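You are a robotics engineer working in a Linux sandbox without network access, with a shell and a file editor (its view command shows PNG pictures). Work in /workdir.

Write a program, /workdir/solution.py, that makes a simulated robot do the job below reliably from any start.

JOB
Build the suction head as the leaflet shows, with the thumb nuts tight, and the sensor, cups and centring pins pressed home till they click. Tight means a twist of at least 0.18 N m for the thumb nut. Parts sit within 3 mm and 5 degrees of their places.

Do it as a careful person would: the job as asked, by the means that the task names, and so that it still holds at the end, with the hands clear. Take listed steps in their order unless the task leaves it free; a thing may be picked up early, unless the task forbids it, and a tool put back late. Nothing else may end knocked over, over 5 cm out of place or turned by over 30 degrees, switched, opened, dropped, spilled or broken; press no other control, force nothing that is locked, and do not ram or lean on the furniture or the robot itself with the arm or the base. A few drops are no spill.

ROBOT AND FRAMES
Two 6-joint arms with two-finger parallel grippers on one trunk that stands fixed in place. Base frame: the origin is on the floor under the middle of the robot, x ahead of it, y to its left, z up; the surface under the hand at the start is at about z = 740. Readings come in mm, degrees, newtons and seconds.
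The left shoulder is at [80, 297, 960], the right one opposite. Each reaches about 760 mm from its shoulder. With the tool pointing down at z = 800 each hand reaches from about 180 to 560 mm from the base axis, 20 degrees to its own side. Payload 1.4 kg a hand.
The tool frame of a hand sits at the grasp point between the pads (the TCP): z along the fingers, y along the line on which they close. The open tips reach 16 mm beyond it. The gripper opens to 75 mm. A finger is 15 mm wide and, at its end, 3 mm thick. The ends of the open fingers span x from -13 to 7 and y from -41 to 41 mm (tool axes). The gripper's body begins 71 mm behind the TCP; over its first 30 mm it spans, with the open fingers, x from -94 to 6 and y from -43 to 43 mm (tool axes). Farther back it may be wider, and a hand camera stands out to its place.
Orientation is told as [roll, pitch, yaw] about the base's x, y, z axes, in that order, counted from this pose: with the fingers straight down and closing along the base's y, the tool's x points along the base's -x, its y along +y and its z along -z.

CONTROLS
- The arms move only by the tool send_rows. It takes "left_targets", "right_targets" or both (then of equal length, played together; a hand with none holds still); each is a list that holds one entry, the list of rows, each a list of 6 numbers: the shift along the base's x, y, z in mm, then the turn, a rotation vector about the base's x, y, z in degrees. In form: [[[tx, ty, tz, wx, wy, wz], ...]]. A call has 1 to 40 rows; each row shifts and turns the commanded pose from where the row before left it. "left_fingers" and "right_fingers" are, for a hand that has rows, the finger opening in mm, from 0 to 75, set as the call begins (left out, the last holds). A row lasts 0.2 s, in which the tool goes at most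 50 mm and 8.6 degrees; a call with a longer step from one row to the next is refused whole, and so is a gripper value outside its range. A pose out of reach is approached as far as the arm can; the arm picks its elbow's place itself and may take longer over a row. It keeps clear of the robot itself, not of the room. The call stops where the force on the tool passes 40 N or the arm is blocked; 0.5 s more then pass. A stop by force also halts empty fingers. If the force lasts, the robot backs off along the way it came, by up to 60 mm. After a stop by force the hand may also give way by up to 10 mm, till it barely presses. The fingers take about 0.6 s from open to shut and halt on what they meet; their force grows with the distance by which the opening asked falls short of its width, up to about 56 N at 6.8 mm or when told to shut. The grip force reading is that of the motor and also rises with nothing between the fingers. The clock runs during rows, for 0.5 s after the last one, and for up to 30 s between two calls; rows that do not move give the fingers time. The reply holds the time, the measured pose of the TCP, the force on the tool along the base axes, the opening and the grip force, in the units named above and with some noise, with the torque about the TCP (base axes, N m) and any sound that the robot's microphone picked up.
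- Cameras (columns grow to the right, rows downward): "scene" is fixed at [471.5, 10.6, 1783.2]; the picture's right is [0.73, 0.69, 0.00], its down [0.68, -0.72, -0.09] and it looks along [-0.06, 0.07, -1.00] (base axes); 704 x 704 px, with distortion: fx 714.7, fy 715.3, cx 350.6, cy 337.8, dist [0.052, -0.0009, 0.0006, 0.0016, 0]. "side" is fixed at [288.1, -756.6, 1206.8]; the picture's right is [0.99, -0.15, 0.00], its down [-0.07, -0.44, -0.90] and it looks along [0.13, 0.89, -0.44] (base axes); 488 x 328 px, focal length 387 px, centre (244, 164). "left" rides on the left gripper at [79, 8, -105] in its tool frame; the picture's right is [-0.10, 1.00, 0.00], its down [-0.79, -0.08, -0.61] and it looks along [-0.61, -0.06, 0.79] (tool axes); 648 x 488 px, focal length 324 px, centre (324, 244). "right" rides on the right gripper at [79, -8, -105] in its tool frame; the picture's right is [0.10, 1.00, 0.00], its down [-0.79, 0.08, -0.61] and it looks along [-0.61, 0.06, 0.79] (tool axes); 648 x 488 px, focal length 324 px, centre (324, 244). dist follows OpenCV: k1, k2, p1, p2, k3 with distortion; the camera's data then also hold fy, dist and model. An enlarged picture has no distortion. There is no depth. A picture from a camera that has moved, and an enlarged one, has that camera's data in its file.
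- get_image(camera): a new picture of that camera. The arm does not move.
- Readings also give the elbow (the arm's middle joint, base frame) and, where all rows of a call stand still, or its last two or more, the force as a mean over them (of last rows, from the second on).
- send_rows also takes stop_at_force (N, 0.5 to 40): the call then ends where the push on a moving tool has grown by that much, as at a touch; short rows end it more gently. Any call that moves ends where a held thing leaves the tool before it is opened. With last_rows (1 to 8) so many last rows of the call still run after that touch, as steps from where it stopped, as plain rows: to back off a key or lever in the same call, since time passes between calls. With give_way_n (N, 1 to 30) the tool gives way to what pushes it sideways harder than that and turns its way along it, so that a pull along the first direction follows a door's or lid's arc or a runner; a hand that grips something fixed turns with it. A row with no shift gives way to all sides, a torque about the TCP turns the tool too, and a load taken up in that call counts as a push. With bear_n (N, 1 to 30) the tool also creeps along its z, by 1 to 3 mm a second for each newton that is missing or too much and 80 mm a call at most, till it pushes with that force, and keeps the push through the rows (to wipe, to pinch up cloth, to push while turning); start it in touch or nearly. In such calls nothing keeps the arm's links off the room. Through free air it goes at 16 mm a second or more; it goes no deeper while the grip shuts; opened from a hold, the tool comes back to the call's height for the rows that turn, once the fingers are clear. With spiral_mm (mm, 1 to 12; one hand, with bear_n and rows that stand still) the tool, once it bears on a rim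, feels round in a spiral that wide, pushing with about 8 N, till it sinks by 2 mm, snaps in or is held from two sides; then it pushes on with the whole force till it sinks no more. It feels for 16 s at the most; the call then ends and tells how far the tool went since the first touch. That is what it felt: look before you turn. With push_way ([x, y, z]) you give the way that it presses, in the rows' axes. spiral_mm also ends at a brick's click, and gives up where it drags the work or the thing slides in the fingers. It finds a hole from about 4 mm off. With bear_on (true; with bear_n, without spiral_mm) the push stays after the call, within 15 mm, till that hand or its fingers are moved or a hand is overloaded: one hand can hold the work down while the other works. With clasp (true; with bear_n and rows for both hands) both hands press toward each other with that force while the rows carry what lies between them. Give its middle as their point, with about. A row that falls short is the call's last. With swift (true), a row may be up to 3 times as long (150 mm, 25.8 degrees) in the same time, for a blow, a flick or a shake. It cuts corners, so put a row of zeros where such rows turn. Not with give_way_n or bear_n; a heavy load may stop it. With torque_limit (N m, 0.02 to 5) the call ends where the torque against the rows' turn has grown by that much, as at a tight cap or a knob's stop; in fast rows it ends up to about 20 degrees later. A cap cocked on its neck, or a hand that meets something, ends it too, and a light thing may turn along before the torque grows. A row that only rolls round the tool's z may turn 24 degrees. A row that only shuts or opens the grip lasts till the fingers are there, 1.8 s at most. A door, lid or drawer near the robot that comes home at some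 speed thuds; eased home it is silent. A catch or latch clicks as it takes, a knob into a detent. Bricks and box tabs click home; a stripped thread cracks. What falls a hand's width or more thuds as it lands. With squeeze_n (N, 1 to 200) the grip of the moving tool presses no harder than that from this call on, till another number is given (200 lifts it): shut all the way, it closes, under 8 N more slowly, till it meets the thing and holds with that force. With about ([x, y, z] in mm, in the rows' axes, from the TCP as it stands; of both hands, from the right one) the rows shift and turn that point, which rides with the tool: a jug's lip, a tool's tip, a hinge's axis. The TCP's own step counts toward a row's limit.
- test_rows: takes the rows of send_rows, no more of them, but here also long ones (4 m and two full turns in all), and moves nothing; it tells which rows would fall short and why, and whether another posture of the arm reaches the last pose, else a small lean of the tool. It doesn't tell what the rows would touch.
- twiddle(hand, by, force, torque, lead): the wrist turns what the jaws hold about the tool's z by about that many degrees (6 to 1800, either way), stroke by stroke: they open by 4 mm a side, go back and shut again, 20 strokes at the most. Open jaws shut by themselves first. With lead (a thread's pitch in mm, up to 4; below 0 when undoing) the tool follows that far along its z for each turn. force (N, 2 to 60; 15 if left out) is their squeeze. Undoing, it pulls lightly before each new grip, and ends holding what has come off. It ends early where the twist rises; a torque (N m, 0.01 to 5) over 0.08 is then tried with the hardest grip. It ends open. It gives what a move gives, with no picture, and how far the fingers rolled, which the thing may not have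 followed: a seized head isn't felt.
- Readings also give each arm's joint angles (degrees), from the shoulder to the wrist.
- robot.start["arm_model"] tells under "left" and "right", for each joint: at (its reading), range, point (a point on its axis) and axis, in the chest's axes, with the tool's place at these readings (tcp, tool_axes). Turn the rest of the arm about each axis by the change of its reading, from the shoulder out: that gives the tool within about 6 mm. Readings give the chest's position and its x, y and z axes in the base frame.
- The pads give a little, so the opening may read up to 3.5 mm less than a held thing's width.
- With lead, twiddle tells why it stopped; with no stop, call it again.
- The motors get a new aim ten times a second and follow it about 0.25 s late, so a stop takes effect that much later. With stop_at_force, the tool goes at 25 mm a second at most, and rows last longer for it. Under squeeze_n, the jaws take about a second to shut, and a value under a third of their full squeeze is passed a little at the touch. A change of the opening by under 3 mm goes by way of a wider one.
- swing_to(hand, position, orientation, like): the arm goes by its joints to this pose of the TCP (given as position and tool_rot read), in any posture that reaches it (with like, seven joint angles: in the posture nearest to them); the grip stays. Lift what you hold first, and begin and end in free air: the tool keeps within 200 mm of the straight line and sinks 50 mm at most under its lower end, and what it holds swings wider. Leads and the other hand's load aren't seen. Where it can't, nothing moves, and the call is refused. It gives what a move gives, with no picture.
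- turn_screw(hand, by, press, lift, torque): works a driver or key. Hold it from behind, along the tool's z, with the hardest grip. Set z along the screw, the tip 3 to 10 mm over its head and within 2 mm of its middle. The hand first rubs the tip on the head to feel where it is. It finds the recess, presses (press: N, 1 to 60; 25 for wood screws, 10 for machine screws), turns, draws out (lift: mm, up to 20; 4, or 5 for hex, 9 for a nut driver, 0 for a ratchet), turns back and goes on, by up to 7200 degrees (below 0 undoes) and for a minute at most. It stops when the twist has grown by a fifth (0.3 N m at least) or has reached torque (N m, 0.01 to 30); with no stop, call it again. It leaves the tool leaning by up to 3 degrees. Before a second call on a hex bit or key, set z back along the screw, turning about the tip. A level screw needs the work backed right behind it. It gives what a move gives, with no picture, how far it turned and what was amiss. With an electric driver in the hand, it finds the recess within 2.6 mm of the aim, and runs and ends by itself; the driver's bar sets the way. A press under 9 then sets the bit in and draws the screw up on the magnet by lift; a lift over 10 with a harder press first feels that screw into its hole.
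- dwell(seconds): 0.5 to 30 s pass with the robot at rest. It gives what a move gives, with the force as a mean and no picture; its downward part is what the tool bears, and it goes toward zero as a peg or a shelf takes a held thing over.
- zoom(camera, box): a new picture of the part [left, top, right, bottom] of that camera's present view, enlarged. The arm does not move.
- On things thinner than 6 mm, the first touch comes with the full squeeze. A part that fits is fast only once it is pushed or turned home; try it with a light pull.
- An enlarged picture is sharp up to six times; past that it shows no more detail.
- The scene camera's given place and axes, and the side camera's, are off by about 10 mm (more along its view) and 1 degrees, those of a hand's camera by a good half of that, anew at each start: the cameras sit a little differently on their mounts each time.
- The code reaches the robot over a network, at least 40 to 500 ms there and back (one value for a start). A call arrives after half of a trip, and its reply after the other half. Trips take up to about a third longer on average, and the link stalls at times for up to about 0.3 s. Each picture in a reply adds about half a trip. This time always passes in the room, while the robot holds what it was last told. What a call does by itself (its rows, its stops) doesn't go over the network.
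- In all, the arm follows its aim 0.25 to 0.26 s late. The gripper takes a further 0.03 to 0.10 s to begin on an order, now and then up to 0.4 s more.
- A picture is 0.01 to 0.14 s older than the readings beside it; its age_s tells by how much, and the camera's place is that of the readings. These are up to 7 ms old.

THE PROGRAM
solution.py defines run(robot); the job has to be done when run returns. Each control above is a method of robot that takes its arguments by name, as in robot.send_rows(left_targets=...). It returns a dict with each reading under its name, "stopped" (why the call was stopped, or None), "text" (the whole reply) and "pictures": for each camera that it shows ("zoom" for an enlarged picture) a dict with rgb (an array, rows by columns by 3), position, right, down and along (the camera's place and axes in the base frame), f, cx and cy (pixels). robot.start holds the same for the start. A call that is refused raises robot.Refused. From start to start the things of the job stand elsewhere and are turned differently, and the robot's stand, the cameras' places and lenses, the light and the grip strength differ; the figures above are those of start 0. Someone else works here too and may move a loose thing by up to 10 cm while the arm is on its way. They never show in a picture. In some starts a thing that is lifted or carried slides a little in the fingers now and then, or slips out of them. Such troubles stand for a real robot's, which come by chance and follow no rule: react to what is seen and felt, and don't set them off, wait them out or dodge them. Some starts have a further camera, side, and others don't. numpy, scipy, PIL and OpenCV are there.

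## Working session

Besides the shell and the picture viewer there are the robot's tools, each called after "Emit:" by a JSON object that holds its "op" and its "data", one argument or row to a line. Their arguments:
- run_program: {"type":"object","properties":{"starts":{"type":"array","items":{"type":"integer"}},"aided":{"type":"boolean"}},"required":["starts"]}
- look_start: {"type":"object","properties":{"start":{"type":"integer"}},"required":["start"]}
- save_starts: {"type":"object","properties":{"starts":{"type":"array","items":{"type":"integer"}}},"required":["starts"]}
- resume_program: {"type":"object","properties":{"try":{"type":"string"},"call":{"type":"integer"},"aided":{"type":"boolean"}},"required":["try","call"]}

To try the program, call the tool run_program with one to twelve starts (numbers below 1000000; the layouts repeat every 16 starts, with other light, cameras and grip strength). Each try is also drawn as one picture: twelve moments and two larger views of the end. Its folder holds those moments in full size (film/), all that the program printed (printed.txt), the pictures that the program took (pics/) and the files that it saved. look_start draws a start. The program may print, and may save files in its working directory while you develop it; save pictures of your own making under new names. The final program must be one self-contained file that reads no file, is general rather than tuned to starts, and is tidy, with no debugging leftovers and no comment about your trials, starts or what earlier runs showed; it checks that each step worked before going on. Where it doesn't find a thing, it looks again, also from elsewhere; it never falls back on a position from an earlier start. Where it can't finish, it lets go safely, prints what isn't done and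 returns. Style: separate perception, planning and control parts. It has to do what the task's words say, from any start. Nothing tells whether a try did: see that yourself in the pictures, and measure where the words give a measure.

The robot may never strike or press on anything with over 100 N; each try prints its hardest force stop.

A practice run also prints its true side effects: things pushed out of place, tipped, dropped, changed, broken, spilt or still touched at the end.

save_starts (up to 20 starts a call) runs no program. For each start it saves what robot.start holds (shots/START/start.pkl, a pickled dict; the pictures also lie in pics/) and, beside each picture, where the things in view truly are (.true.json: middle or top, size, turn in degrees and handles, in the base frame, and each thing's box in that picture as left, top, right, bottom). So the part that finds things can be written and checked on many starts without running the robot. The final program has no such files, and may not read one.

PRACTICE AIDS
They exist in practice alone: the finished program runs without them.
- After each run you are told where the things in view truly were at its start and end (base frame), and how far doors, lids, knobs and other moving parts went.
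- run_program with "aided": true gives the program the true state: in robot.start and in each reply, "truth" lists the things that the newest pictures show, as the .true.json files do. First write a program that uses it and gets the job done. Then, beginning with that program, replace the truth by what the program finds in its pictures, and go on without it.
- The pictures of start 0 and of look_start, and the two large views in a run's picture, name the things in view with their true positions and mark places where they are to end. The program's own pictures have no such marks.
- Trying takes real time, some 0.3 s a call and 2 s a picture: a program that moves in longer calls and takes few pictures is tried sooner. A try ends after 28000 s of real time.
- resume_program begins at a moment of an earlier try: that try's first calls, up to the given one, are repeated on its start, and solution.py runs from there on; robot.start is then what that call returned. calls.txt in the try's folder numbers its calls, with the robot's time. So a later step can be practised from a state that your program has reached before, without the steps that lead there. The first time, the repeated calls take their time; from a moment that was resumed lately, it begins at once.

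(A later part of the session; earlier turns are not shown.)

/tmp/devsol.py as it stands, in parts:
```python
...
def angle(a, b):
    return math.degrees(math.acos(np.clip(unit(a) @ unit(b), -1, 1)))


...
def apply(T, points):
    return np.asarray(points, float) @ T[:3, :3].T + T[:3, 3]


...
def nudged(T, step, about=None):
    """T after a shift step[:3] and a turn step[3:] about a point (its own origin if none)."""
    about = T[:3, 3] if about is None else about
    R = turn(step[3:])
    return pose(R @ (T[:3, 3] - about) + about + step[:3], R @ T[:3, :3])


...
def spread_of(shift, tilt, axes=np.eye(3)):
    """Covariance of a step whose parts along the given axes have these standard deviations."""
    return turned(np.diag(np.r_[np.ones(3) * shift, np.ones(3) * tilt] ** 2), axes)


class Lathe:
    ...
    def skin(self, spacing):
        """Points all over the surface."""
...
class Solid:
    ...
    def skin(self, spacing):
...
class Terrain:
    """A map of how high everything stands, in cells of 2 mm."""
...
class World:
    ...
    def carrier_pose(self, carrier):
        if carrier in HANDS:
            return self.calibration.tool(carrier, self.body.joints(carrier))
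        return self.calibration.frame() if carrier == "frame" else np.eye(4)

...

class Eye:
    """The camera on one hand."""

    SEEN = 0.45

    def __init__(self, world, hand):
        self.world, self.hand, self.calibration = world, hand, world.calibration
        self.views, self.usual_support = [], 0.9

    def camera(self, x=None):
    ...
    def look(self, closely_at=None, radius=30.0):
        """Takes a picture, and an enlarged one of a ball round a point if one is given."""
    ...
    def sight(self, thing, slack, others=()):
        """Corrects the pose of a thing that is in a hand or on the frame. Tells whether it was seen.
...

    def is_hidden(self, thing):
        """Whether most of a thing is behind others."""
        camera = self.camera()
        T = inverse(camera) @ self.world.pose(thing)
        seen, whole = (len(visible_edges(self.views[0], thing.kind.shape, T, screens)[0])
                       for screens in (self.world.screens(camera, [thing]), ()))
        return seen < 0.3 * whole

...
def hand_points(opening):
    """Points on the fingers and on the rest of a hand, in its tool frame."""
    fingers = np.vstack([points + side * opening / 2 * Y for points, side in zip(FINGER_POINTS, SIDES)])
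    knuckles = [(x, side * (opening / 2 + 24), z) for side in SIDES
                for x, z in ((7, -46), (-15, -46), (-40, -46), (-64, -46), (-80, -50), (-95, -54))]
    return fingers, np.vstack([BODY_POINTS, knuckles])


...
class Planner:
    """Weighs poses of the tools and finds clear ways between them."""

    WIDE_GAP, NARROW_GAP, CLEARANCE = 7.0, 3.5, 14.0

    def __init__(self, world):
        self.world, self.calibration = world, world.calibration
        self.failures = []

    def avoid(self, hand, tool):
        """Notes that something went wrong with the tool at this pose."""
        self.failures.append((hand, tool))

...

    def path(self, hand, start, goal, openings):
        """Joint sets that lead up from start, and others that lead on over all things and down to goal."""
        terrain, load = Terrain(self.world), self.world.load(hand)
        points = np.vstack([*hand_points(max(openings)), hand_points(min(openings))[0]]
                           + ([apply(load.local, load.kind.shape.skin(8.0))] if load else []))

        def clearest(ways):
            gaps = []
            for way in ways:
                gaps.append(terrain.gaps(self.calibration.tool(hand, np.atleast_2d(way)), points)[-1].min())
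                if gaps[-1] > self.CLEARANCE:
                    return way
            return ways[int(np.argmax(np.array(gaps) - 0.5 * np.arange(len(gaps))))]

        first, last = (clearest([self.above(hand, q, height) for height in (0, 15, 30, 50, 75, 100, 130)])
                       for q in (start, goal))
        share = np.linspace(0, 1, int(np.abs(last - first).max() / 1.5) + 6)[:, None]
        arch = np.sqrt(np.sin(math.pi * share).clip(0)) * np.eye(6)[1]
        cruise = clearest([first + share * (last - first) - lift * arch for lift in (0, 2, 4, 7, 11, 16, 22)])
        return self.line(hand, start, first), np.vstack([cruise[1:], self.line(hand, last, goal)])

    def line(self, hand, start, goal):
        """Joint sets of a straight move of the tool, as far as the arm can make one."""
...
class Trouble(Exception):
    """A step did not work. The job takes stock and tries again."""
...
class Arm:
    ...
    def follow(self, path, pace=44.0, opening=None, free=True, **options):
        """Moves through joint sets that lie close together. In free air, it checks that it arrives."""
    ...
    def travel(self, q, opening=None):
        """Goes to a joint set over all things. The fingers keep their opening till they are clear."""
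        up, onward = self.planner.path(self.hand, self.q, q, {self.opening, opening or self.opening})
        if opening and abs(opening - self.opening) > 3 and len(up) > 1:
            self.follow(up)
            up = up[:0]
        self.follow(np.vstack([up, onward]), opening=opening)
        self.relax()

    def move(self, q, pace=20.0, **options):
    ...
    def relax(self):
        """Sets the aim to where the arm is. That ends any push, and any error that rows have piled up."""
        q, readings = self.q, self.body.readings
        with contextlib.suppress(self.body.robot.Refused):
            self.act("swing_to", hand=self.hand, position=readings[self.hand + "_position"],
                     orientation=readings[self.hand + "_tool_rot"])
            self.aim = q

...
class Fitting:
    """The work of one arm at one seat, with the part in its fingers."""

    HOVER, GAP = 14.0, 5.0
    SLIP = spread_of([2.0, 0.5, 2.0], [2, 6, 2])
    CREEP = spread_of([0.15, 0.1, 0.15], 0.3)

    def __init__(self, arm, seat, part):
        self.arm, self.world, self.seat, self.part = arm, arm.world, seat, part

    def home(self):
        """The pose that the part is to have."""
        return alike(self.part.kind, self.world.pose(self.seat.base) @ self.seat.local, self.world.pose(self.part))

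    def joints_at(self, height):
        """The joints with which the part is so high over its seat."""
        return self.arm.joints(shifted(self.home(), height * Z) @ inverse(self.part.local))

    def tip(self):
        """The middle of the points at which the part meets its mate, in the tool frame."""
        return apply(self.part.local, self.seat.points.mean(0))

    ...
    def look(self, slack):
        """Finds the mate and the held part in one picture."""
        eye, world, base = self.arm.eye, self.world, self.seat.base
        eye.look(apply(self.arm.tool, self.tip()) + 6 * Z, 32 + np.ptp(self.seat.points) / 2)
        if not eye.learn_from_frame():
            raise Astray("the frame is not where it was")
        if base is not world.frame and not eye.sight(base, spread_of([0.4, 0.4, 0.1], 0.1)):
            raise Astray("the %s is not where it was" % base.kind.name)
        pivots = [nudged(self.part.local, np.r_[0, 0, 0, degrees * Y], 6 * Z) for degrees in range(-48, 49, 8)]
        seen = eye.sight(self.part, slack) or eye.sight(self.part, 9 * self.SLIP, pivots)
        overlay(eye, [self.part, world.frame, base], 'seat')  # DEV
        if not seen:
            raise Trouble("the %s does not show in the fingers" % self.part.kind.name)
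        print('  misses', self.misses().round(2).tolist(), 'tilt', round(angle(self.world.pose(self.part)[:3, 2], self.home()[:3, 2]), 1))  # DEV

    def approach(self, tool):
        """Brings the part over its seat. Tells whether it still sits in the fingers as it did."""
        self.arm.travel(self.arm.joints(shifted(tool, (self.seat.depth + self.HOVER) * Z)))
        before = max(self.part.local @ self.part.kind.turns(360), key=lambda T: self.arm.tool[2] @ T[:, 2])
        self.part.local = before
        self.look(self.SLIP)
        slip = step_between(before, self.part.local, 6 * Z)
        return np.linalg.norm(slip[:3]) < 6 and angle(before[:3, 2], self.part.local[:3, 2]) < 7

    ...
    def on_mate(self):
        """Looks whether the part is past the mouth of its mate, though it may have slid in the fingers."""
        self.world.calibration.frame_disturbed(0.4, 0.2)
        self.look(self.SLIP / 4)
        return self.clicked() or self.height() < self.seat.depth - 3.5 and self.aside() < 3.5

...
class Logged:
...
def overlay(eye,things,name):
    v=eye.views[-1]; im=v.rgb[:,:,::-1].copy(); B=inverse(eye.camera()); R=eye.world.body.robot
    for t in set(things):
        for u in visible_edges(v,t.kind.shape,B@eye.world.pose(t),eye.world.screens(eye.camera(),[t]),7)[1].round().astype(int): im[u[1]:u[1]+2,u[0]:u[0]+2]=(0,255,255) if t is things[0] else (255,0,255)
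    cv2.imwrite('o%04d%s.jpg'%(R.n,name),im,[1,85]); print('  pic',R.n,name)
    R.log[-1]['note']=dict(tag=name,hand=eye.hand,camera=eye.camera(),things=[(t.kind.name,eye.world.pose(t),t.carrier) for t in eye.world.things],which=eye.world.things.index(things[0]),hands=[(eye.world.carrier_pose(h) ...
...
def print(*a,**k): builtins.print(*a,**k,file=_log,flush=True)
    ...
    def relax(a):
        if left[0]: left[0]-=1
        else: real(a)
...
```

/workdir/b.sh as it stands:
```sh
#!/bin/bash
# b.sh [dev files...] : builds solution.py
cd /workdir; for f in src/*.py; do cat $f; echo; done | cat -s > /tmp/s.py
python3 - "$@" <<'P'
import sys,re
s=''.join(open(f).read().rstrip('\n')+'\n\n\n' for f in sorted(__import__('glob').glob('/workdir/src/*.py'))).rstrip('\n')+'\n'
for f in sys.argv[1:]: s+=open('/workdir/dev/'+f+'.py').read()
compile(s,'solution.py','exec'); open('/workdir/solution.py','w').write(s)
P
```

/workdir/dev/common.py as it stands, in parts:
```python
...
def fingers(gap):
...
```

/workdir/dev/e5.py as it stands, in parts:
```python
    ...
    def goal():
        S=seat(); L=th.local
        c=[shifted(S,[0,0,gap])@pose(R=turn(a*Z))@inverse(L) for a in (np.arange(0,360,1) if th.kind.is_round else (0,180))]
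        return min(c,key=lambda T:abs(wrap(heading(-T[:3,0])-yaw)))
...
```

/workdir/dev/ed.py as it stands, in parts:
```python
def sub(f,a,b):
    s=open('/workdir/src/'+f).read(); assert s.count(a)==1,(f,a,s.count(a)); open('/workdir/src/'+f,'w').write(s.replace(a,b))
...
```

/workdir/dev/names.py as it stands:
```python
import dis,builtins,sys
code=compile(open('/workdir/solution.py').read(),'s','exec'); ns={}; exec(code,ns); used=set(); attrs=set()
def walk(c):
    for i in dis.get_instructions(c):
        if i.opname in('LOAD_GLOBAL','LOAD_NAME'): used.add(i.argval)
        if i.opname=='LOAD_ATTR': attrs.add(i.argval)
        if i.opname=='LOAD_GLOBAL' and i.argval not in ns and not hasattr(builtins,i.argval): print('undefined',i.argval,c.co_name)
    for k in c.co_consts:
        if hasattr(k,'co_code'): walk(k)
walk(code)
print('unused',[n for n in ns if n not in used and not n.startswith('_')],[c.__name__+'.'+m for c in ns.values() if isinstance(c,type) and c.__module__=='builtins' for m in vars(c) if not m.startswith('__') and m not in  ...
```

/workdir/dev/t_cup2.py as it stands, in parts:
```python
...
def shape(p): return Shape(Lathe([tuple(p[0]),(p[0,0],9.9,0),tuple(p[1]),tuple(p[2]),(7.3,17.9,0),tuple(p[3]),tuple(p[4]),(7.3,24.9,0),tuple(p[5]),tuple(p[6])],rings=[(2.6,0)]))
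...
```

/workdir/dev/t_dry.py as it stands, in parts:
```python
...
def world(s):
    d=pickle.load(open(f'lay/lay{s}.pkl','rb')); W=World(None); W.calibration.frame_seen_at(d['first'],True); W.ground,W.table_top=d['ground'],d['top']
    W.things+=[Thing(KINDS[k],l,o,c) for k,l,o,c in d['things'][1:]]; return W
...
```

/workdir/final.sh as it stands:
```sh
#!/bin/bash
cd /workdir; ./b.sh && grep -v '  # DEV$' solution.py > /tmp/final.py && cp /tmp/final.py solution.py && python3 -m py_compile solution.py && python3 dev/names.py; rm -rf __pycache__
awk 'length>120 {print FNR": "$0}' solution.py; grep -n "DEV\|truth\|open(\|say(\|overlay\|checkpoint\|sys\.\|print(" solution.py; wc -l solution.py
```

```bash
cd /workdir && cp -r src /tmp/src027 && grep -n -A6 "^class Eye" src/h_eyes.py && sed -n 8,16p src/h_eyes.py && grep -n -A5 "def load" src/g_world.py && grep -n "\.path(\|SLIP" src/*.py && cat > /tmp/e2.py <<'E'
import sys; sys.path.insert(0,'/workdir/dev')
import os; os.chdir('/workdir/dev')
from ed import *
sub('h_eyes.py','''    def is_hidden(self, thing):
''','''    def sight_held(self, part, slack):
        """Like sight, for a part in this hand, which may also have swung about the pads."""
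        return self.sight(part, slack) or self.sight(part, 9 * SLIP, swung(part.local, range(-48, 49, 8)))

    def is_hidden(self, thing):
''')
sub('h_eyes.py','''class Eye:
''','''SLIP = spread_of([2.0, 0.5, 2.0], [2, 6, 2])


def swung(T, angles):
    """The poses of a held part at T after it has turned about the pads by each of these angles."""
    return [nudged(T, np.r_[0, 0, 0, degrees * Y], 6 * Z) for degrees in angles]


class Eye:
''')
sub('n_skills.py','''    SLIP = spread_of([2.0, 0.5, 2.0], [2, 6, 2])
''','')
sub('n_skills.py','''        pivots = [nudged(self.part.local, np.r_[0, 0, 0, degrees * Y], 6 * Z) for degrees in range(-48, 49, 8)]
        seen = eye.sight(self.part, slack) or eye.sight(self.part, 9 * self.SLIP, pivots)
''','''        seen = eye.sight_held(self.part, slack)
''')
sub('n_skills.py','self.look(self.SLIP)','self.look(SLIP)')
sub('n_skills.py','self.look(self.SLIP / 4)','self.look(SLIP / 4)')
sub('k_plan.py','''    def path(self, hand, start, goal, openings):
        """Joint sets that lead up from start, and others that lead on over all things and down to goal."""
        terrain, load = Terrain(self.world), self.world.load(hand)
        points = np.vstack([*hand_points(max(openings)), hand_points(min(openings))[0]]
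                           + ([apply(load.local, load.kind.shape.skin(8.0))] if load else []))
''','''    def droop(self, hand):
        """The sense in which a load's weight may swing it about the pads; 0 if they are sure to hold it."""
        load, tool = self.world.load(hand), self.world.carrier_pose(hand)
        if load is None:
            return 0
        twist = np.cross(apply(load.local, load.kind.shape.middle) - 6 * Z, -load.kind.weight * tool[2, :3])[1]
        return np.sign(twist) if abs(twist) > self.PAD_TWIST else 0

    def path(self, hand, start, goal, openings):
        """Joint sets that lead up from start, others that lead on over all things, and others down to goal."""
        terrain, load = Terrain(self.world), self.world.load(hand)
        hangs = swung(load.local, np.unique(self.droop(hand) * np.arange(0, 46, 15))) if load else []
        points = np.vstack([*hand_points(max(openings)), hand_points(min(openings))[0],
                            *[apply(T, load.kind.shape.skin(8.0)) for T in hangs]])
''')
sub('k_plan.py','(0, 15, 30, 50, 75, 100, 130)','(0, 15, 30, 50, 75, 100, 130, 165)')
sub('k_plan.py','''np.vstack([cruise[1:], self.line(hand, last, goal)])''','''cruise[1:], self.line(hand, last, goal)''')
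sub('k_plan.py','''    WIDE_GAP, NARROW_GAP, CLEARANCE = 7.0, 3.5, 14.0
''','''    WIDE_GAP, NARROW_GAP, CLEARANCE, PAD_TWIST = 7.0, 3.5, 14.0, 65.0
''')
sub('m_control.py','''        up, onward = self.planner.path(self.hand, self.q, q, {self.opening, opening or self.opening})
        if opening and abs(opening - self.opening) > 3 and len(up) > 1:
            self.follow(up)
            up = up[:0]
        self.follow(np.vstack([up, onward]), opening=opening)
        self.relax()
''','''        up, *onward = self.planner.path(self.hand, self.q, q, {self.opening, opening or self.opening})
        if self.planner.droop(self.hand):
            self.follow(up, 25)
            self.check_load()
            self.follow(onward.pop(0), 25)
            self.check_load()
        elif opening and abs(opening - self.opening) > 3 and len(up) > 1:
            self.follow(up)
        else:
            onward.insert(0, up)
        self.follow(np.vstack(onward), opening=opening)
        self.relax()

    def check_load(self):
        """Looks how the load sits in the fingers. If it has swung, the plan for it is void."""
        part = self.world.load(self.hand)
        before = part.local
        self.eye.look()
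        self.eye.sight_held(part, SLIP)
        overlay(self.eye, [part], 'load')  # DEV
        if angle(before[:3, 2], part.local[:3, 2]) > 7:
            raise Trouble("the %s has swung in the fingers" % part.kind.name)
''')
E
python3 /tmp/e2.py && cat > dev/e13.py <<'E'


_steps=leaflet_steps
def leaflet_steps(frame): return itertools.islice(_steps(frame),3)
_run=run
def run(robot):
    _run(robot); raise RuntimeError('experiment ends here')
E
./b.sh harness e13 && python3 dev/names.py; grep -n "weight=" src/c_shapes.py | grep -o "weight=[0-9.]*" | tr '\n' ' '; python3 - <<'E'
import sys,glob,gzip,pickle,numpy as np
sys.path.insert(0,'/workdir'); ns={}; exec(open('/tmp/devsol.py').read(),ns)
K=ns['KINDS']; out={}
for f in glob.glob('/workdir/runs/024_*/ck*.pkl'):
    c=pickle.load(gzip.open(f))
    for n,l,_,ca in c['things']:
        if ca in('left','right'):
            k=K[n]; r=ns['apply'](l,k.shape.middle)-6*ns['Z']
            out.setdefault(n,[]).append(round(float(k.weight*np.hypot(r[0],r[2]))))
for n,v in out.items(): print(n,sorted(v)[-6:])
E
```

```text
5:class Eye:
6-    """The camera on one hand."""
7-
8-    SEEN = 0.45
9-
10-    def __init__(self, world, hand):
11-        self.world, self.hand, self.calibration = world, hand, world.calibration
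    SEEN = 0.45

    def __init__(self, world, hand):
        self.world, self.hand, self.calibration = world, hand, world.calibration
        self.views, self.usual_support = [], 0.9

    def camera(self, x=None):
        return self.calibration.camera(self.hand, self.world.body.joints(self.hand), x)

143:    def load(self, hand):
144-        return next((thing for thing in self.things if thing.carrier == hand), None)
145-
146-    def floor(self, points, inset=2.5):
147-        """The height of the table under each point, or of a deck if the point is so far inside its rim."""
148-        heights = np.full(len(points), TABLE)
src/m_control.py:144:        up, onward = self.planner.path(self.hand, self.q, q, {self.opening, opening or self.opening})
src/n_skills.py:13:    SLIP = spread_of([2.0, 0.5, 2.0], [2, 6, 2])
src/n_skills.py:50:        seen = eye.sight(self.part, slack) or eye.sight(self.part, 9 * self.SLIP, pivots)
src/n_skills.py:61:        self.look(self.SLIP)
src/n_skills.py:79:        self.look(self.SLIP / 4)
unused ['resume'] []
weight=0.0 weight=0.5 weight=1.5 weight=0.3 weight=2.8 weight=0.5 weight=0.4 thumb nut [5, 5, 5, 5, 6, 6]
centring pin [11, 11, 11, 11, 11, 11]
suction cup [0, 0, 0, 0, 0, 0]
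spacer sleeve [5, 5, 5, 5, 5, 6]
vacuum block [3, 3, 3, 4, 5, 8]
cup rail [38, 38, 39, 45, 140, 147]
sensor [1, 2, 12, 12, 12, 12]
```

Emit:
{"op": "run_program", "data": {
  "starts": [171,139,155],
  "aided": true
}}

```text
start 171: the program crashed; ended at 836 s after 367 calls; force stops 0; side effects: none; picture: runs/028_start171/film.png
truly, at the start (base frame, mm): suction head frame middle [522.0, 46.0, 785.0], turned -90.0 degrees; vacuum block middle [416.0, -311.0, 766.0], turned 173.0 degrees; spacer sleeve middle [596.0, 365.0, 748.0], turned -14.0 degrees; spacer sleeve middle [343.0, 322.0, 762.0], turned 143.0 degrees; spacer sleeve middle [457.0, 335.0, 774.0], turned -4.0 degrees; spacer sleeve middle [647.0, 366.0, 762.0], turned 129.0 degrees; cup rail middle [372.0, 30.0, 756.0], turned -92.0 degrees; cup rail middle [659.0, 26.0, 756.0], turned -103.0 degrees; tray sensor middle [595.0, -260.0, 793.0], turned 90.0 degrees; thumb nut middle [498.0, 178.0, 755.0], turned -161.0 degrees; thumb nut middle [319.0, 273.0, 748.0], turned 118.0 degrees; thumb nut middle [448.0, 178.0, 755.0], turned -85.0 degrees; thumb nut middle [670.0, 290.0, 748.0], turned -129.0 degrees; suction cup middle [467.0, -186.0, 766.0], turned -136.0 degrees; suction cup middle [557.0, -281.0, 766.0], turned 17.0 degrees; suction cup middle [675.0, -118.0, 754.0], turned -97.0 degrees
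truly, at the end (base frame, mm): suction head frame middle [521.0, 46.0, 785.0], turned -91.0 degrees; vacuum block middle [522.0, 74.0, 774.0], turned -91.0 degrees; spacer sleeve middle [575.0, -55.0, 776.0], turned -128.0 degrees; spacer sleeve middle [467.0, 147.0, 776.0], turned 13.0 degrees; spacer sleeve middle [465.0, -53.0, 776.0], turned -16.0 degrees; spacer sleeve middle [577.0, 145.0, 776.0], turned 174.0 degrees; cup rail middle [577.0, 45.0, 815.0], turned -91.0 degrees; cup rail middle [467.0, 46.0, 815.0], turned -91.0 degrees; tray sensor middle [521.0, 8.0, 795.0], turned 112.0 degrees; thumb nut middle [498.0, 178.0, 754.0], turned -162.0 degrees; thumb nut middle [319.0, 273.0, 748.0], turned 118.0 degrees; thumb nut middle [445.0, 177.0, 754.0], turned -93.0 degrees; thumb nut middle [670.0, 290.0, 748.0], turned -129.0 degrees; suction cup middle [467.0, -186.0, 766.0], turned -136.0 degrees; suction cup middle [557.0, -281.0, 766.0], turned 17.0 degrees; suction cup middle [675.0, -118.0, 754.0], turned -97.0 degrees
cpu 228 calls 367
END 8 of 20, t 830.6 troubles 0
Traceback (most recent call last):
  File "solution.py", line 3195, in run
    _run(robot); raise RuntimeError('experiment ends here')
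                 ^^^^^^^^^^^^^^^^^^^^^^^^^^^^^^^^^^^^^^^^^^
RuntimeError: experiment ends here

start 139: the program crashed; ended at 901 s after 383 calls; force stops 0; side effects: none; picture: runs/028_start139/film.png
truly, at the start (base frame, mm): suction head frame middle [522.0, 46.0, 785.0], turned -90.0 degrees; vacuum block middle [416.0, -311.0, 766.0], turned 173.0 degrees; spacer sleeve middle [596.0, 365.0, 748.0], turned -14.0 degrees; spacer sleeve middle [343.0, 322.0, 762.0], turned 143.0 degrees; spacer sleeve middle [457.0, 335.0, 774.0], turned -4.0 degrees; spacer sleeve middle [647.0, 366.0, 762.0], turned 129.0 degrees; cup rail middle [372.0, 29.0, 756.0], turned -92.0 degrees; cup rail middle [659.0, 26.0, 756.0], turned -103.0 degrees; tray sensor middle [595.0, -260.0, 793.0], turned 90.0 degrees; thumb nut middle [498.0, 178.0, 755.0], turned -161.0 degrees; thumb nut middle [319.0, 273.0, 748.0], turned 118.0 degrees; thumb nut middle [448.0, 177.0, 755.0], turned -85.0 degrees; thumb nut middle [670.0, 290.0, 748.0], turned -129.0 degrees; suction cup middle [467.0, -186.0, 766.0], turned -136.0 degrees; suction cup middle [557.0, -281.0, 766.0], turned 17.0 degrees; suction cup middle [675.0, -118.0, 754.0], turned -97.0 degrees
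truly, at the end (base frame, mm): suction head frame middle [520.0, 47.0, 785.0], turned -88.0 degrees; vacuum block middle [520.0, 75.0, 774.0], turned -89.0 degrees; spacer sleeve middle [578.0, -52.0, 776.0], turned -95.0 degrees; spacer sleeve middle [462.0, 146.0, 776.0], turned 83.0 degrees; spacer sleeve middle [468.0, -55.0, 776.0], turned -1.0 degrees; spacer sleeve middle [572.0, 149.0, 776.0], turned 158.0 degrees; cup rail middle [575.0, 49.0, 815.0], turned -88.0 degrees; cup rail middle [465.0, 45.0, 815.0], turned 92.0 degrees; tray sensor middle [521.0, 9.0, 795.0], turned 116.0 degrees; thumb nut middle [497.0, 178.0, 754.0], turned -162.0 degrees; thumb nut middle [319.0, 273.0, 748.0], turned 118.0 degrees; thumb nut middle [444.0, 177.0, 754.0], turned -97.0 degrees; thumb nut middle [670.0, 290.0, 748.0], turned -129.0 degrees; suction cup middle [467.0, -186.0, 766.0], turned -136.0 degrees; suction cup middle [557.0, -281.0, 766.0], turned 17.0 degrees; suction cup middle [675.0, -118.0, 754.0], turned -97.0 degrees
TROUBLE 104 Astray('the spacer sleeve is not where it was')
TROUBLE 119 Astray('the spacer sleeve is not where it was')
TROUBLE 308 Trouble('the cup rail has swung in the fingers')
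cpu 304 calls 383
END 8 of 20, t 895.0 troubles 3
Traceback (most recent call last):
  File "solution.py", line 3195, in run
    _run(robot); raise RuntimeError('experiment ends here')
                 ^^^^^^^^^^^^^^^^^^^^^^^^^^^^^^^^^^^^^^^^^^
RuntimeError: experiment ends here

start 155: the program crashed; ended at 854 s after 388 calls; force stops 0; side effects: none; picture: runs/028_start155/film.png
truly, at the start (base frame, mm): suction head frame middle [522.0, 46.0, 785.0], turned -90.0 degrees; vacuum block middle [416.0, -311.0, 766.0], turned 173.0 degrees; spacer sleeve middle [596.0, 365.0, 748.0], turned -14.0 degrees; spacer sleeve middle [343.0, 322.0, 762.0], turned 143.0 degrees; spacer sleeve middle [457.0, 335.0, 774.0], turned -4.0 degrees; spacer sleeve middle [647.0, 366.0, 762.0], turned 129.0 degrees; cup rail middle [372.0, 29.0, 756.0], turned -92.0 degrees; cup rail middle [659.0, 26.0, 756.0], turned -103.0 degrees; tray sensor middle [595.0, -260.0, 793.0], turned 90.0 degrees; thumb nut middle [498.0, 178.0, 755.0], turned -161.0 degrees; thumb nut middle [319.0, 273.0, 748.0], turned 118.0 degrees; thumb nut middle [448.0, 177.0, 755.0], turned -85.0 degrees; thumb nut middle [670.0, 290.0, 748.0], turned -129.0 degrees; suction cup middle [467.0, -186.0, 766.0], turned -136.0 degrees; suction cup middle [557.0, -281.0, 766.0], turned 17.0 degrees; suction cup middle [675.0, -118.0, 754.0], turned -97.0 degrees
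truly, at the end (base frame, mm): suction head frame middle [520.0, 47.0, 785.0], turned -91.0 degrees; vacuum block middle [521.0, 74.0, 774.0], turned -91.0 degrees; spacer sleeve middle [574.0, -55.0, 776.0], turned -65.0 degrees; spacer sleeve middle [468.0, 148.0, 776.0], turned 29.0 degrees; spacer sleeve middle [463.0, -52.0, 776.0], turned -41.0 degrees; spacer sleeve middle [577.0, 146.0, 776.0], turned 120.0 degrees; cup rail middle [576.0, 46.0, 815.0], turned -91.0 degrees; cup rail middle [465.0, 48.0, 815.0], turned 89.0 degrees; tray sensor middle [520.0, 9.0, 795.0], turned 126.0 degrees; thumb nut middle [498.0, 179.0, 755.0], turned -163.0 degrees; thumb nut middle [319.0, 273.0, 748.0], turned 118.0 degrees; thumb nut middle [445.0, 177.0, 754.0], turned -94.0 degrees; thumb nut middle [670.0, 290.0, 748.0], turned -129.0 degrees; suction cup middle [467.0, -186.0, 766.0], turned -136.0 degrees; suction cup middle [557.0, -281.0, 766.0], turned 17.0 degrees; suction cup middle [675.0, -118.0, 754.0], turned -97.0 degrees
TROUBLE 285 Trouble('the cup rail has swung in the fingers')
TROUBLE 337 Lost('the part has left the fingers')
cpu 256 calls 388
END 8 of 20, t 849.4 troubles 2
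Traceback (most recent call last):
  File "solution.py", line 3195, in run
    _run(robot); raise RuntimeError('experiment ends here')
                 ^^^^^^^^^^^^^^^^^^^^^^^^^^^^^^^^^^^^^^^^^^
RuntimeError: experiment ends here
```

```bash
cd /workdir && cp dev/solution_027.py solution.py; for d in runs/028_*; do echo "== $d"; awk '/^ROUTE cup rail/{n++} n==1' $d/log.txt | grep -v "learnt\|frame\|trim\|slid\|inspect" | head -48 | cut -c1-130; done
```

```text
== runs/028_start139
ROUTE cup rail [648.1  51.6 740.8] [  0. -55.  59.] left 6.0 691.1
   go [  1. -45.  72. -34.   2.  14.] [ 24.  79. -56. -37. -36. -38.] [-0.6  0.1  0.8]
  find cup rail 0.81 256 [(0.77, 1)] was 1 off [ 2.4 -2.7 -0.9]
  pic 300 find
  take left 6.4 [ 2.1 -2.3 -1.1 -0.2 -0.3 -0.2] slant -12 open 29.0
   go [  2. -41.  -6.  11.   7.   9.] [ 24.  79. -56. -33. -36.  11.] [ 1.1 -0.4  4.5]
  grip 12.3 [ 1.   0.7  3.2 -0.3  0.   0.5] [ 0.5 -0.6  1.3 -0.3 -0.1 -0.1]
   go [ -4.  -1.  -2. -61. -12.   8.] [-11. -81. -55.  26.  31. -10.] [ 2.1 -0.4  1.6]
CK 305
 LEG seat 0.0 740.9
   go [  -5.  -76.  200. -136.   -5.   -2.] [ -6. -81. -55.  32.  37. -19.] [-0.7  0.6 -1.9]
  resync [  -5.  -76.  200. -136.   -5.   -2.]
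  sight cup rail 0.27 248 [ 0. -0.  0.  0.  0.  0.] along -6.7 sd [1.7 0.7 1.7 1.7 5.2 1.7]
  sight cup rail 0.91 177 [35.1 -0.2 10.9 -0.1 43.   0.8] along -11.8 sd [0.8 0.3 1.1 0.2 0.4 0.5]
  pic 308 load
TROUBLE 308 Trouble('the cup rail has swung in the fingers')
Trouble: the cup rail has swung in the fingers
CK 308
 LEG hand over 4.3 745.0
   go [   1.  102. -156.   76.   14.  -10.] [  3. -81. -55.  32.  37. -13.] [ 1.6 -0.1 -2.4]
  resync [   1.  102. -156.   76.   14.  -10.]
  sight cup rail 0.91 177 [ 0.4  0.  -0.2  0.1  0.4 -0.2] along -0.5 sd [0.6 0.3 1.  0.2 0.4 0.5]
  pic 311 load
   go [ -1.  -4.  15. -32.  -7.   5.] [ 23.  84.  33.  32.  37. -38.] [ 0.4 -0.5 -0.1]
  sight cup rail 0.91 177 [ 0.5 -0.  -0.3 -0.1 -0.   0.2] along -0.6 sd [0.6 0.3 1.  0.2 0.4 0.5]
  pic 313 load
   go [  4.  33. -22.  15. -14.   2.] [ 24.  85. -55.  36.  38. -39.] [-0.3 -0.7 -1.5]
   go [   5.  -28.   59. -118.   14.   20.] [ 18. -92.  58. -47. -39. -33.] [-0.9 -0.2  1.3]
   go [26. 21.  4.  3. 43. 31.] [ 17.  68. -54. -41.  32.  29.] [-0.4  0.5 -2.1]
  sight cup rail 0.82 249 [ 1.9 -2.9 -4.1  0.1  1.4  0.6] along 5.1 sd [0.8 0.8 0.5 0.3 0.4 0.6]
  pic 319 hand
   go [-15.  37. -30.  25. -26. -11.] [ 14.  65. -55. -41.  27.  26.] [ 0.9 -0.  -1.1]
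  sight cup rail 0.78 279 [-0.2  0.3 -0.4  0.  -0.1 -0. ] along -0.1 sd [0.6 0.8 0.5 0.3 0.4 0.5]
  pic 321 hand
   go [-20.  15. -10.  24. -33. -20.] [ 16.  61. -51. -44.  30.  27.] [ 0.3 -0.5 -1. ]
  grip 12.3 [ 0.3 -0.5 -0.9 -0.1  0.1  0.1] [ 0.2  0.9  0.9  0.2 -0.2 -0.1]
   go [ 17.   0.   3. -15.   9.  27.] [-21. -81. -52.  34. -37. -39.] [-0.5 -1.  -0.1]
   go [  9.   6. -58.  22.  33.  29.] [-23. -81.  31. -35.  40.  38.] [0.1 1.6 2.2]
CK 327
 LEG seat 0.0 790.7
   go [  7. -52.  56. -41.   6.  12.] [ 18.  59. -50.  42.  34.  29.] [-0.4  0.3  2.1]
  sight cup rail 0.79 370 [ 0.7 -0.4 -0.5 -0.3 -0.8  0.1] along -1.1 sd [0.6 0.1 0.9 0.2 0.4 0.2]
  pic 330 seat
  misses [[-2.7, -2.38, 44.98], [-2.72, -2.38, 44.71]] tilt 0.5
   go [ -8. -58.  68. -13.  28.  -4.] [-27.  65. -56.  46. -39. -16.] [-0.2 -2.4  1.8]
  sight cup rail 0.78 371 [ 0.1 -0.  -0.1  0.  -0.   0. ] along -0.4 sd [0.4 0.1 0.7 0.2 0.3 0.2]
  pic 332 seat
  misses [[-1.26, -1.21, 39.62], [-1.35, -1.21, 39.91]] tilt 0.2
== runs/028_start155
ROUTE cup rail [654.9  44.5 739.9] [  0. -55.  59.] right 4.7 578.3
   go [ -6.  -9.   5. -40.   4.  -6.] [ 19.  77. -60. -45.  41. -26.] [ 1.6 -0.1  1.5]
  find cup rail 0.77 228 [(0.7, 1)] was 3 off [-0.4  0.  -0.6]
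  pic 279 find
  take right 4.9 [ 0.4  0.   0.4  0.2  2.4 -0. ] slant 12 open 29.0
   go [ -1. -46.  27.  30.  11. -11.] [-29.  78. -61.  57. -37.  32.] [-0.5 -0.8  2.7]
  grip 13.2 [-0.1 -0.1  2.8 -0.1 -0.2  0.1] [ 0.2 -0.2 -0.1 -0.1 -0.1  0. ]
   go [ 14.  19. -44. -19. -13.  14.] [-10. -73. -64.  53.  18. -12.] [0.8 2.8 1.1]
CK 283
 LEG seat 0.0 617.1
   go [-15. -58.  62. -14.  -6.  -1.] [-24. -75. -59.  55.  32. -25.] [-0.  -1.8  2.5]
  sight cup rail 0.23 233 [0. 0. 0. 0. 0. 0.] along 0.9 sd [1.7 0.7 1.7 1.7 5.2 1.7]
  sight cup rail 0.87 211 [31.7  0.2 17.5  0.9 40.2 -1.3] along -5.0 sd [0.7 0.3 1.  0.3 0.3 0.3]
  pic 285 load
TROUBLE 285 Trouble('the cup rail has swung in the fingers')
Trouble: the cup rail has swung in the fingers
CK 285
 LEG hand over 4.3 619.6
   go [ -4.  36.  -4. -45.  13.  -7.] [-11. -69. -65.  57.  27. -14.] [ 1.6 -0.2 -2.5]
  sight cup rail 0.81 211 [ 0.5  0.1  0.1 -0.2  0.6  0.1] along -0.1 sd [0.5 0.3 1.  0.3 0.3 0.3]
  pic 287 load
   go [  3.   0. -11. -12.  -3.  10.] [ 20.  84.  38.  62. -38. -25.] [0.3 0.8 0.9]
  sight cup rail 0.82 207 [ 2.9  0.   0.2  0.   3.3 -0.1] along -1.3 sd [0.5 0.3 1.  0.3 0.3 0.4]
  pic 289 load
   go [  9.  12. -18.  -7.  -0.  14.] [ 13.  84.  40. -45.   0.  -9.] [0.2 1.2 0.4]
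   go [-5.  2. -1. 61.  2.  4.] [ 18.  65.  51. -47. -31. -39.] [-0.4  0.5 -2.1]
   go [-20.  -5.  15.  48.  -8. -24.] [ 18.  65.  51. -53.  21.  38.] [-0.6  1.3 -1.8]
  sight cup rail 0.81 263 [ 4.1  1.5 -2.1 -0.2  0.1 -0.1] along 4.4 sd [0.7 1.  0.5 0.4 0.4 0.5]
  pic 295 hand
   go [ -2. -84. -25. 169.  -7. -28.] [ 21.  65. -46. -58.  21.  41.] [ 0.1 -0.1  0.9]
  resync [ -2. -84. -25. 169.  -7. -28.]
  sight cup rail 0.83 290 [ 0.2 -0.3 -0.4 -0.4  0.2 -0.1] along -0.1 sd [0.5 0.9 0.4 0.3 0.3 0.4]
  pic 298 hand
   go [ 14.  11.  12. -17.  24.  42.] [ 21.  65. -46. -58.  21.  41.] [-0.6 -0.1 -1.1]
  grip 12.3 [-0.6 -0.1 -1.1 -0.   0.4  0.2] [ 0.8 -0.9  1.5 -0.1 -0.4 -0.1]
   go [ 12.  11. -53.  60.  26.  44.] [-29. -74. -64.  64. -37. -26.] [-0.5 -0.4  1.4]
   go [ 35. -57.  42.  25.  13.  35.] [-30. -75.  42.  58.  40.  33.] [0.6 3.3 0.7]
CK 304
 LEG seat 0.0 665.0
   go [ -0.  -5.  -4. -44. -10.  -3.] [ 19.  64. -47.  45.  19.  36.] [ 1.4 -1.4  1.3]
  sight cup rail 0.78 358 [-0.2  0.1 -0.2  0.3 -1.2  0.1] along -0.2 sd [0.6 0.1 0.9 0.3 0.4 0.2]
  pic 307 seat
  misses [[-2.34, 1.56, 43.36], [-4.4, 1.59, 43.18]] tilt 0.6
   go [-10. -38.  48. -24.  -2.  -2.] [-26.  65. -47.  50. -31.  36.] [-0.5  1.3  0.7]
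  sight cup rail 0.78 359 [ 0.   0.  -0.   0.   0.1  0. ] along -0.1 sd [0.4 0.1 0.7 0.2 0.3 0.2]
  pic 309 seat
  misses [[-1.18, -0.12, 38.44], [-1.75, -0.12, 38.84]] tilt 0.1
  dipped 0.59 [[0.83, -0.81, -2.4], [0.57, -0.8, -3.94]]
== runs/028_start171
ROUTE cup rail [650.7   6.9 740.5] [  0. -55.  59.] right 5.3 568.2
   go [  -3.  113. -218.   46.   -4.    2.] [ 20.  83. -70. -47.  35. -28.] [3.4 1.4 1. ]
  resync [  -3.  113. -218.   46.   -4.    2.]
  find cup rail 0.76 241 [(0.69, 1)] was 1 off [ 0.5  1.  -1.4]
  pic 266 find
  take right 5.2 [ 0.5  0.8 -1.2  0.2 -0.4  0.1] slant 12 open 29.0
   go [  7.  15. -81.  19.  -6.   4.] [ 20.  83.  41. -47. -34. -28.] [1.6 1.9 3.1]
  grip 13.3 [ 1.4  0.6  4.  -0.4 -0.4  0.6] [-0.2  0.  -0.1  0.1  0.1  0.1]
   go [ -5. -15. -54. -17.  -2.  -7.] [ -2. -74. -70.  54.  31. -29.] [3.  0.9 5.5]
CK 271
 LEG seat 0.0 613.7
   go [ -4.   3. -48.  -8.  15.  -5.] [  3. -72. -64.  56.  33. -22.] [ 1.7 -0.1  3.3]
  sight cup rail 0.79 248 [ 2.1  0.7  3.2 -0.8  3.6 -0.5] along 1.9 sd [0.7 0.2 0.9 0.4 0.3 0.3]
  pic 273 load
   go [ -7.  86.  -4. -11.   3.   7.] [ 19.  65.  47.  57. -34. -28.] [ 0.7 -0.3 -6.7]
  sight cup rail 0.75 251 [ 0.5 -0.   0.9  0.3  0.9 -0.1] along 0.6 sd [0.6 0.2 0.9 0.4 0.3 0.3]
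  pic 275 load
   go [  9.   7.  -9. -39.   4.   2.] [ 20.  81.  47. -50. -23. -11.] [1.2 1.6 0.6]
  sight cup rail 0.73 251 [ 0.2 -0.  -0.   0.1  0.2 -0. ] along -0.2 sd [0.6 0.2 0.9 0.4 0.3 0.3]
  pic 278 seat
  misses [[1.37, -1.67, 46.19], [-0.66, -2.18, 31.73]] tilt 4.7
   go [ 13.   3. -13. -10.  36.   8.] [-24. -72.  48. -45. -34.  31.] [0.8 0.7 0.6]
  sight cup rail 0.73 251 [ 0.3 -0.   0.2  0.1  0.4 -0. ] along -0.1 sd [0.5 0.2 0.7 0.3 0.3 0.3]
  pic 280 seat
  misses [[-0.5, 1.24, 38.48], [-0.49, 1.23, 36.2]] tilt 0.7
  dipped 1.4 [[-0.02, 1.76, -1.55], [-1.04, 1.76, -0.82]]
   go [  2.   3.  -9.  -9. -50.  -7.] [ 19. -72.  50. -44.  35. -29.] [-0.3  1.6  0.7]
  pushed [[-0.03, 1.85, -6.55], [-1.33, 1.86, -5.19]]
  sight cup rail 0.74 250 [ 1.  -0.1  1.   0.2  1.4 -0.1] along 0.3 sd [0.5 0.2 0.7 0.3 0.3 0.3]
  pic 289 seat
  misses [[1.04, -0.42, 25.01], [0.53, -0.46, 21.22]] tilt 1.2
   go [-15.  -6. -60.  60.   2.  -6.] [-26. -72.  50. -44. -38.  30.] [ 2.  -0.5  2.8]
   go [ 10. -45.  27. -45.   1.  23.] [ 19.  80.  50. -44. -38.  30.] [0.1 1.3 3.1]
   go [-15. -76.  -7.  23. -10.  11.] [-26.  80.  47. -44. -38. -29.] [ 1.4 -0.2  6.3]
  wiggled [[1.3, 0.3, 14.5], [2.2, 0.3, 16.3]]
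   go [  4. -81.   0.  11. -19.  20.] [ 19.  80. -16.  58.  35. -29.] [0.3 1.4 6.6]
  wiggled [[0.5, 1.8, 14.4], [0.2, 1.7, 16.2]]
  sight cup rail 0.73 246 [ 0.3 -0.   0.4  0.1  0.3 -0.2] along 0.2 sd [0.5 0.2 0.7 0.3 0.3 0.3]
  pic 296 seat
  misses [[1.83, 1.57, 15.2], [0.9, 1.58, 16.32]] tilt 0.8
   go [-17. -64. -38.  27. -15. -15.] [-26.  80.  50. -44.  35.  30.] [2.8 0.4 7.1]
  wiggled [[2.7, 1.1, 14.8], [2.2, 1.0, 16.3]]
   go [  0. -67. -27.  13. -23.  -8.] [ 19.  80.  50. -26.  35.  30.] [1.7 1.8 7. ]
  wiggled [[2.2, 1.4, 15.1], [1.4, 1.4, 17.0]]
  sight cup rail 0.72 250 [ 0.3  0.   0.2  0.1  0.3 -0.1] along 0.0 sd [0.5 0.2 0.7 0.3 0.3 0.3]
  pic 301 seat
  misses [[2.14, 1.49, 15.35], [1.21, 1.49, 16.13]] tilt 0.7
   go [-17. -66. -42.  36. -20. -24.] [-26.  80.  50. -44.  35.  30.] [2.8 0.4 7.3]
```

```bash
cd /workdir && ./final.sh && cp solution.py dev/solution_029.py && diff dev/solution_027.py solution.py | grep -c '^[<>]'; for d in runs/027_start16[0-3] runs/028_*; do echo $d $(ls -tr --time-style=+%H:%M:%S -l $d/pics | sed -n '2p;$p' | awk '{print $6}') $(stat -c %y $d/film.png | cut -c12-19); done
```

```text
unused ['run'] []
2921:            print("Letting go on the seat:", mishap)
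2985:            print("A thumb nut resists a twist of %.2f N m." % screwing.run())
3030:                print("Trouble:", mishap)
3047:                print("While withdrawing:", mishap)
3056:                print("Not done: %s, and all later steps of the leaflet." % undone)
3059:            print("Mounted: %s, with gaps of %s mm." % (names, ", ".join("%.1f" % seat.gap for seat in seats)))
3061:            print("The suction head is built.")
3066 solution.py
64
runs/027_start160 00:00:00 00:00:00 00:00:00
runs/027_start161 00:00:00 00:00:00 00:00:00
runs/027_start162 00:00:00 00:00:00 00:00:00
runs/027_start163 00:00:00 00:00:00 00:00:00
runs/028_start139 00:00:00 00:00:00 00:00:00
runs/028_start155 00:00:00 00:00:00 00:00:00
runs/028_start171 00:00:00 00:00:00 00:00:00
```

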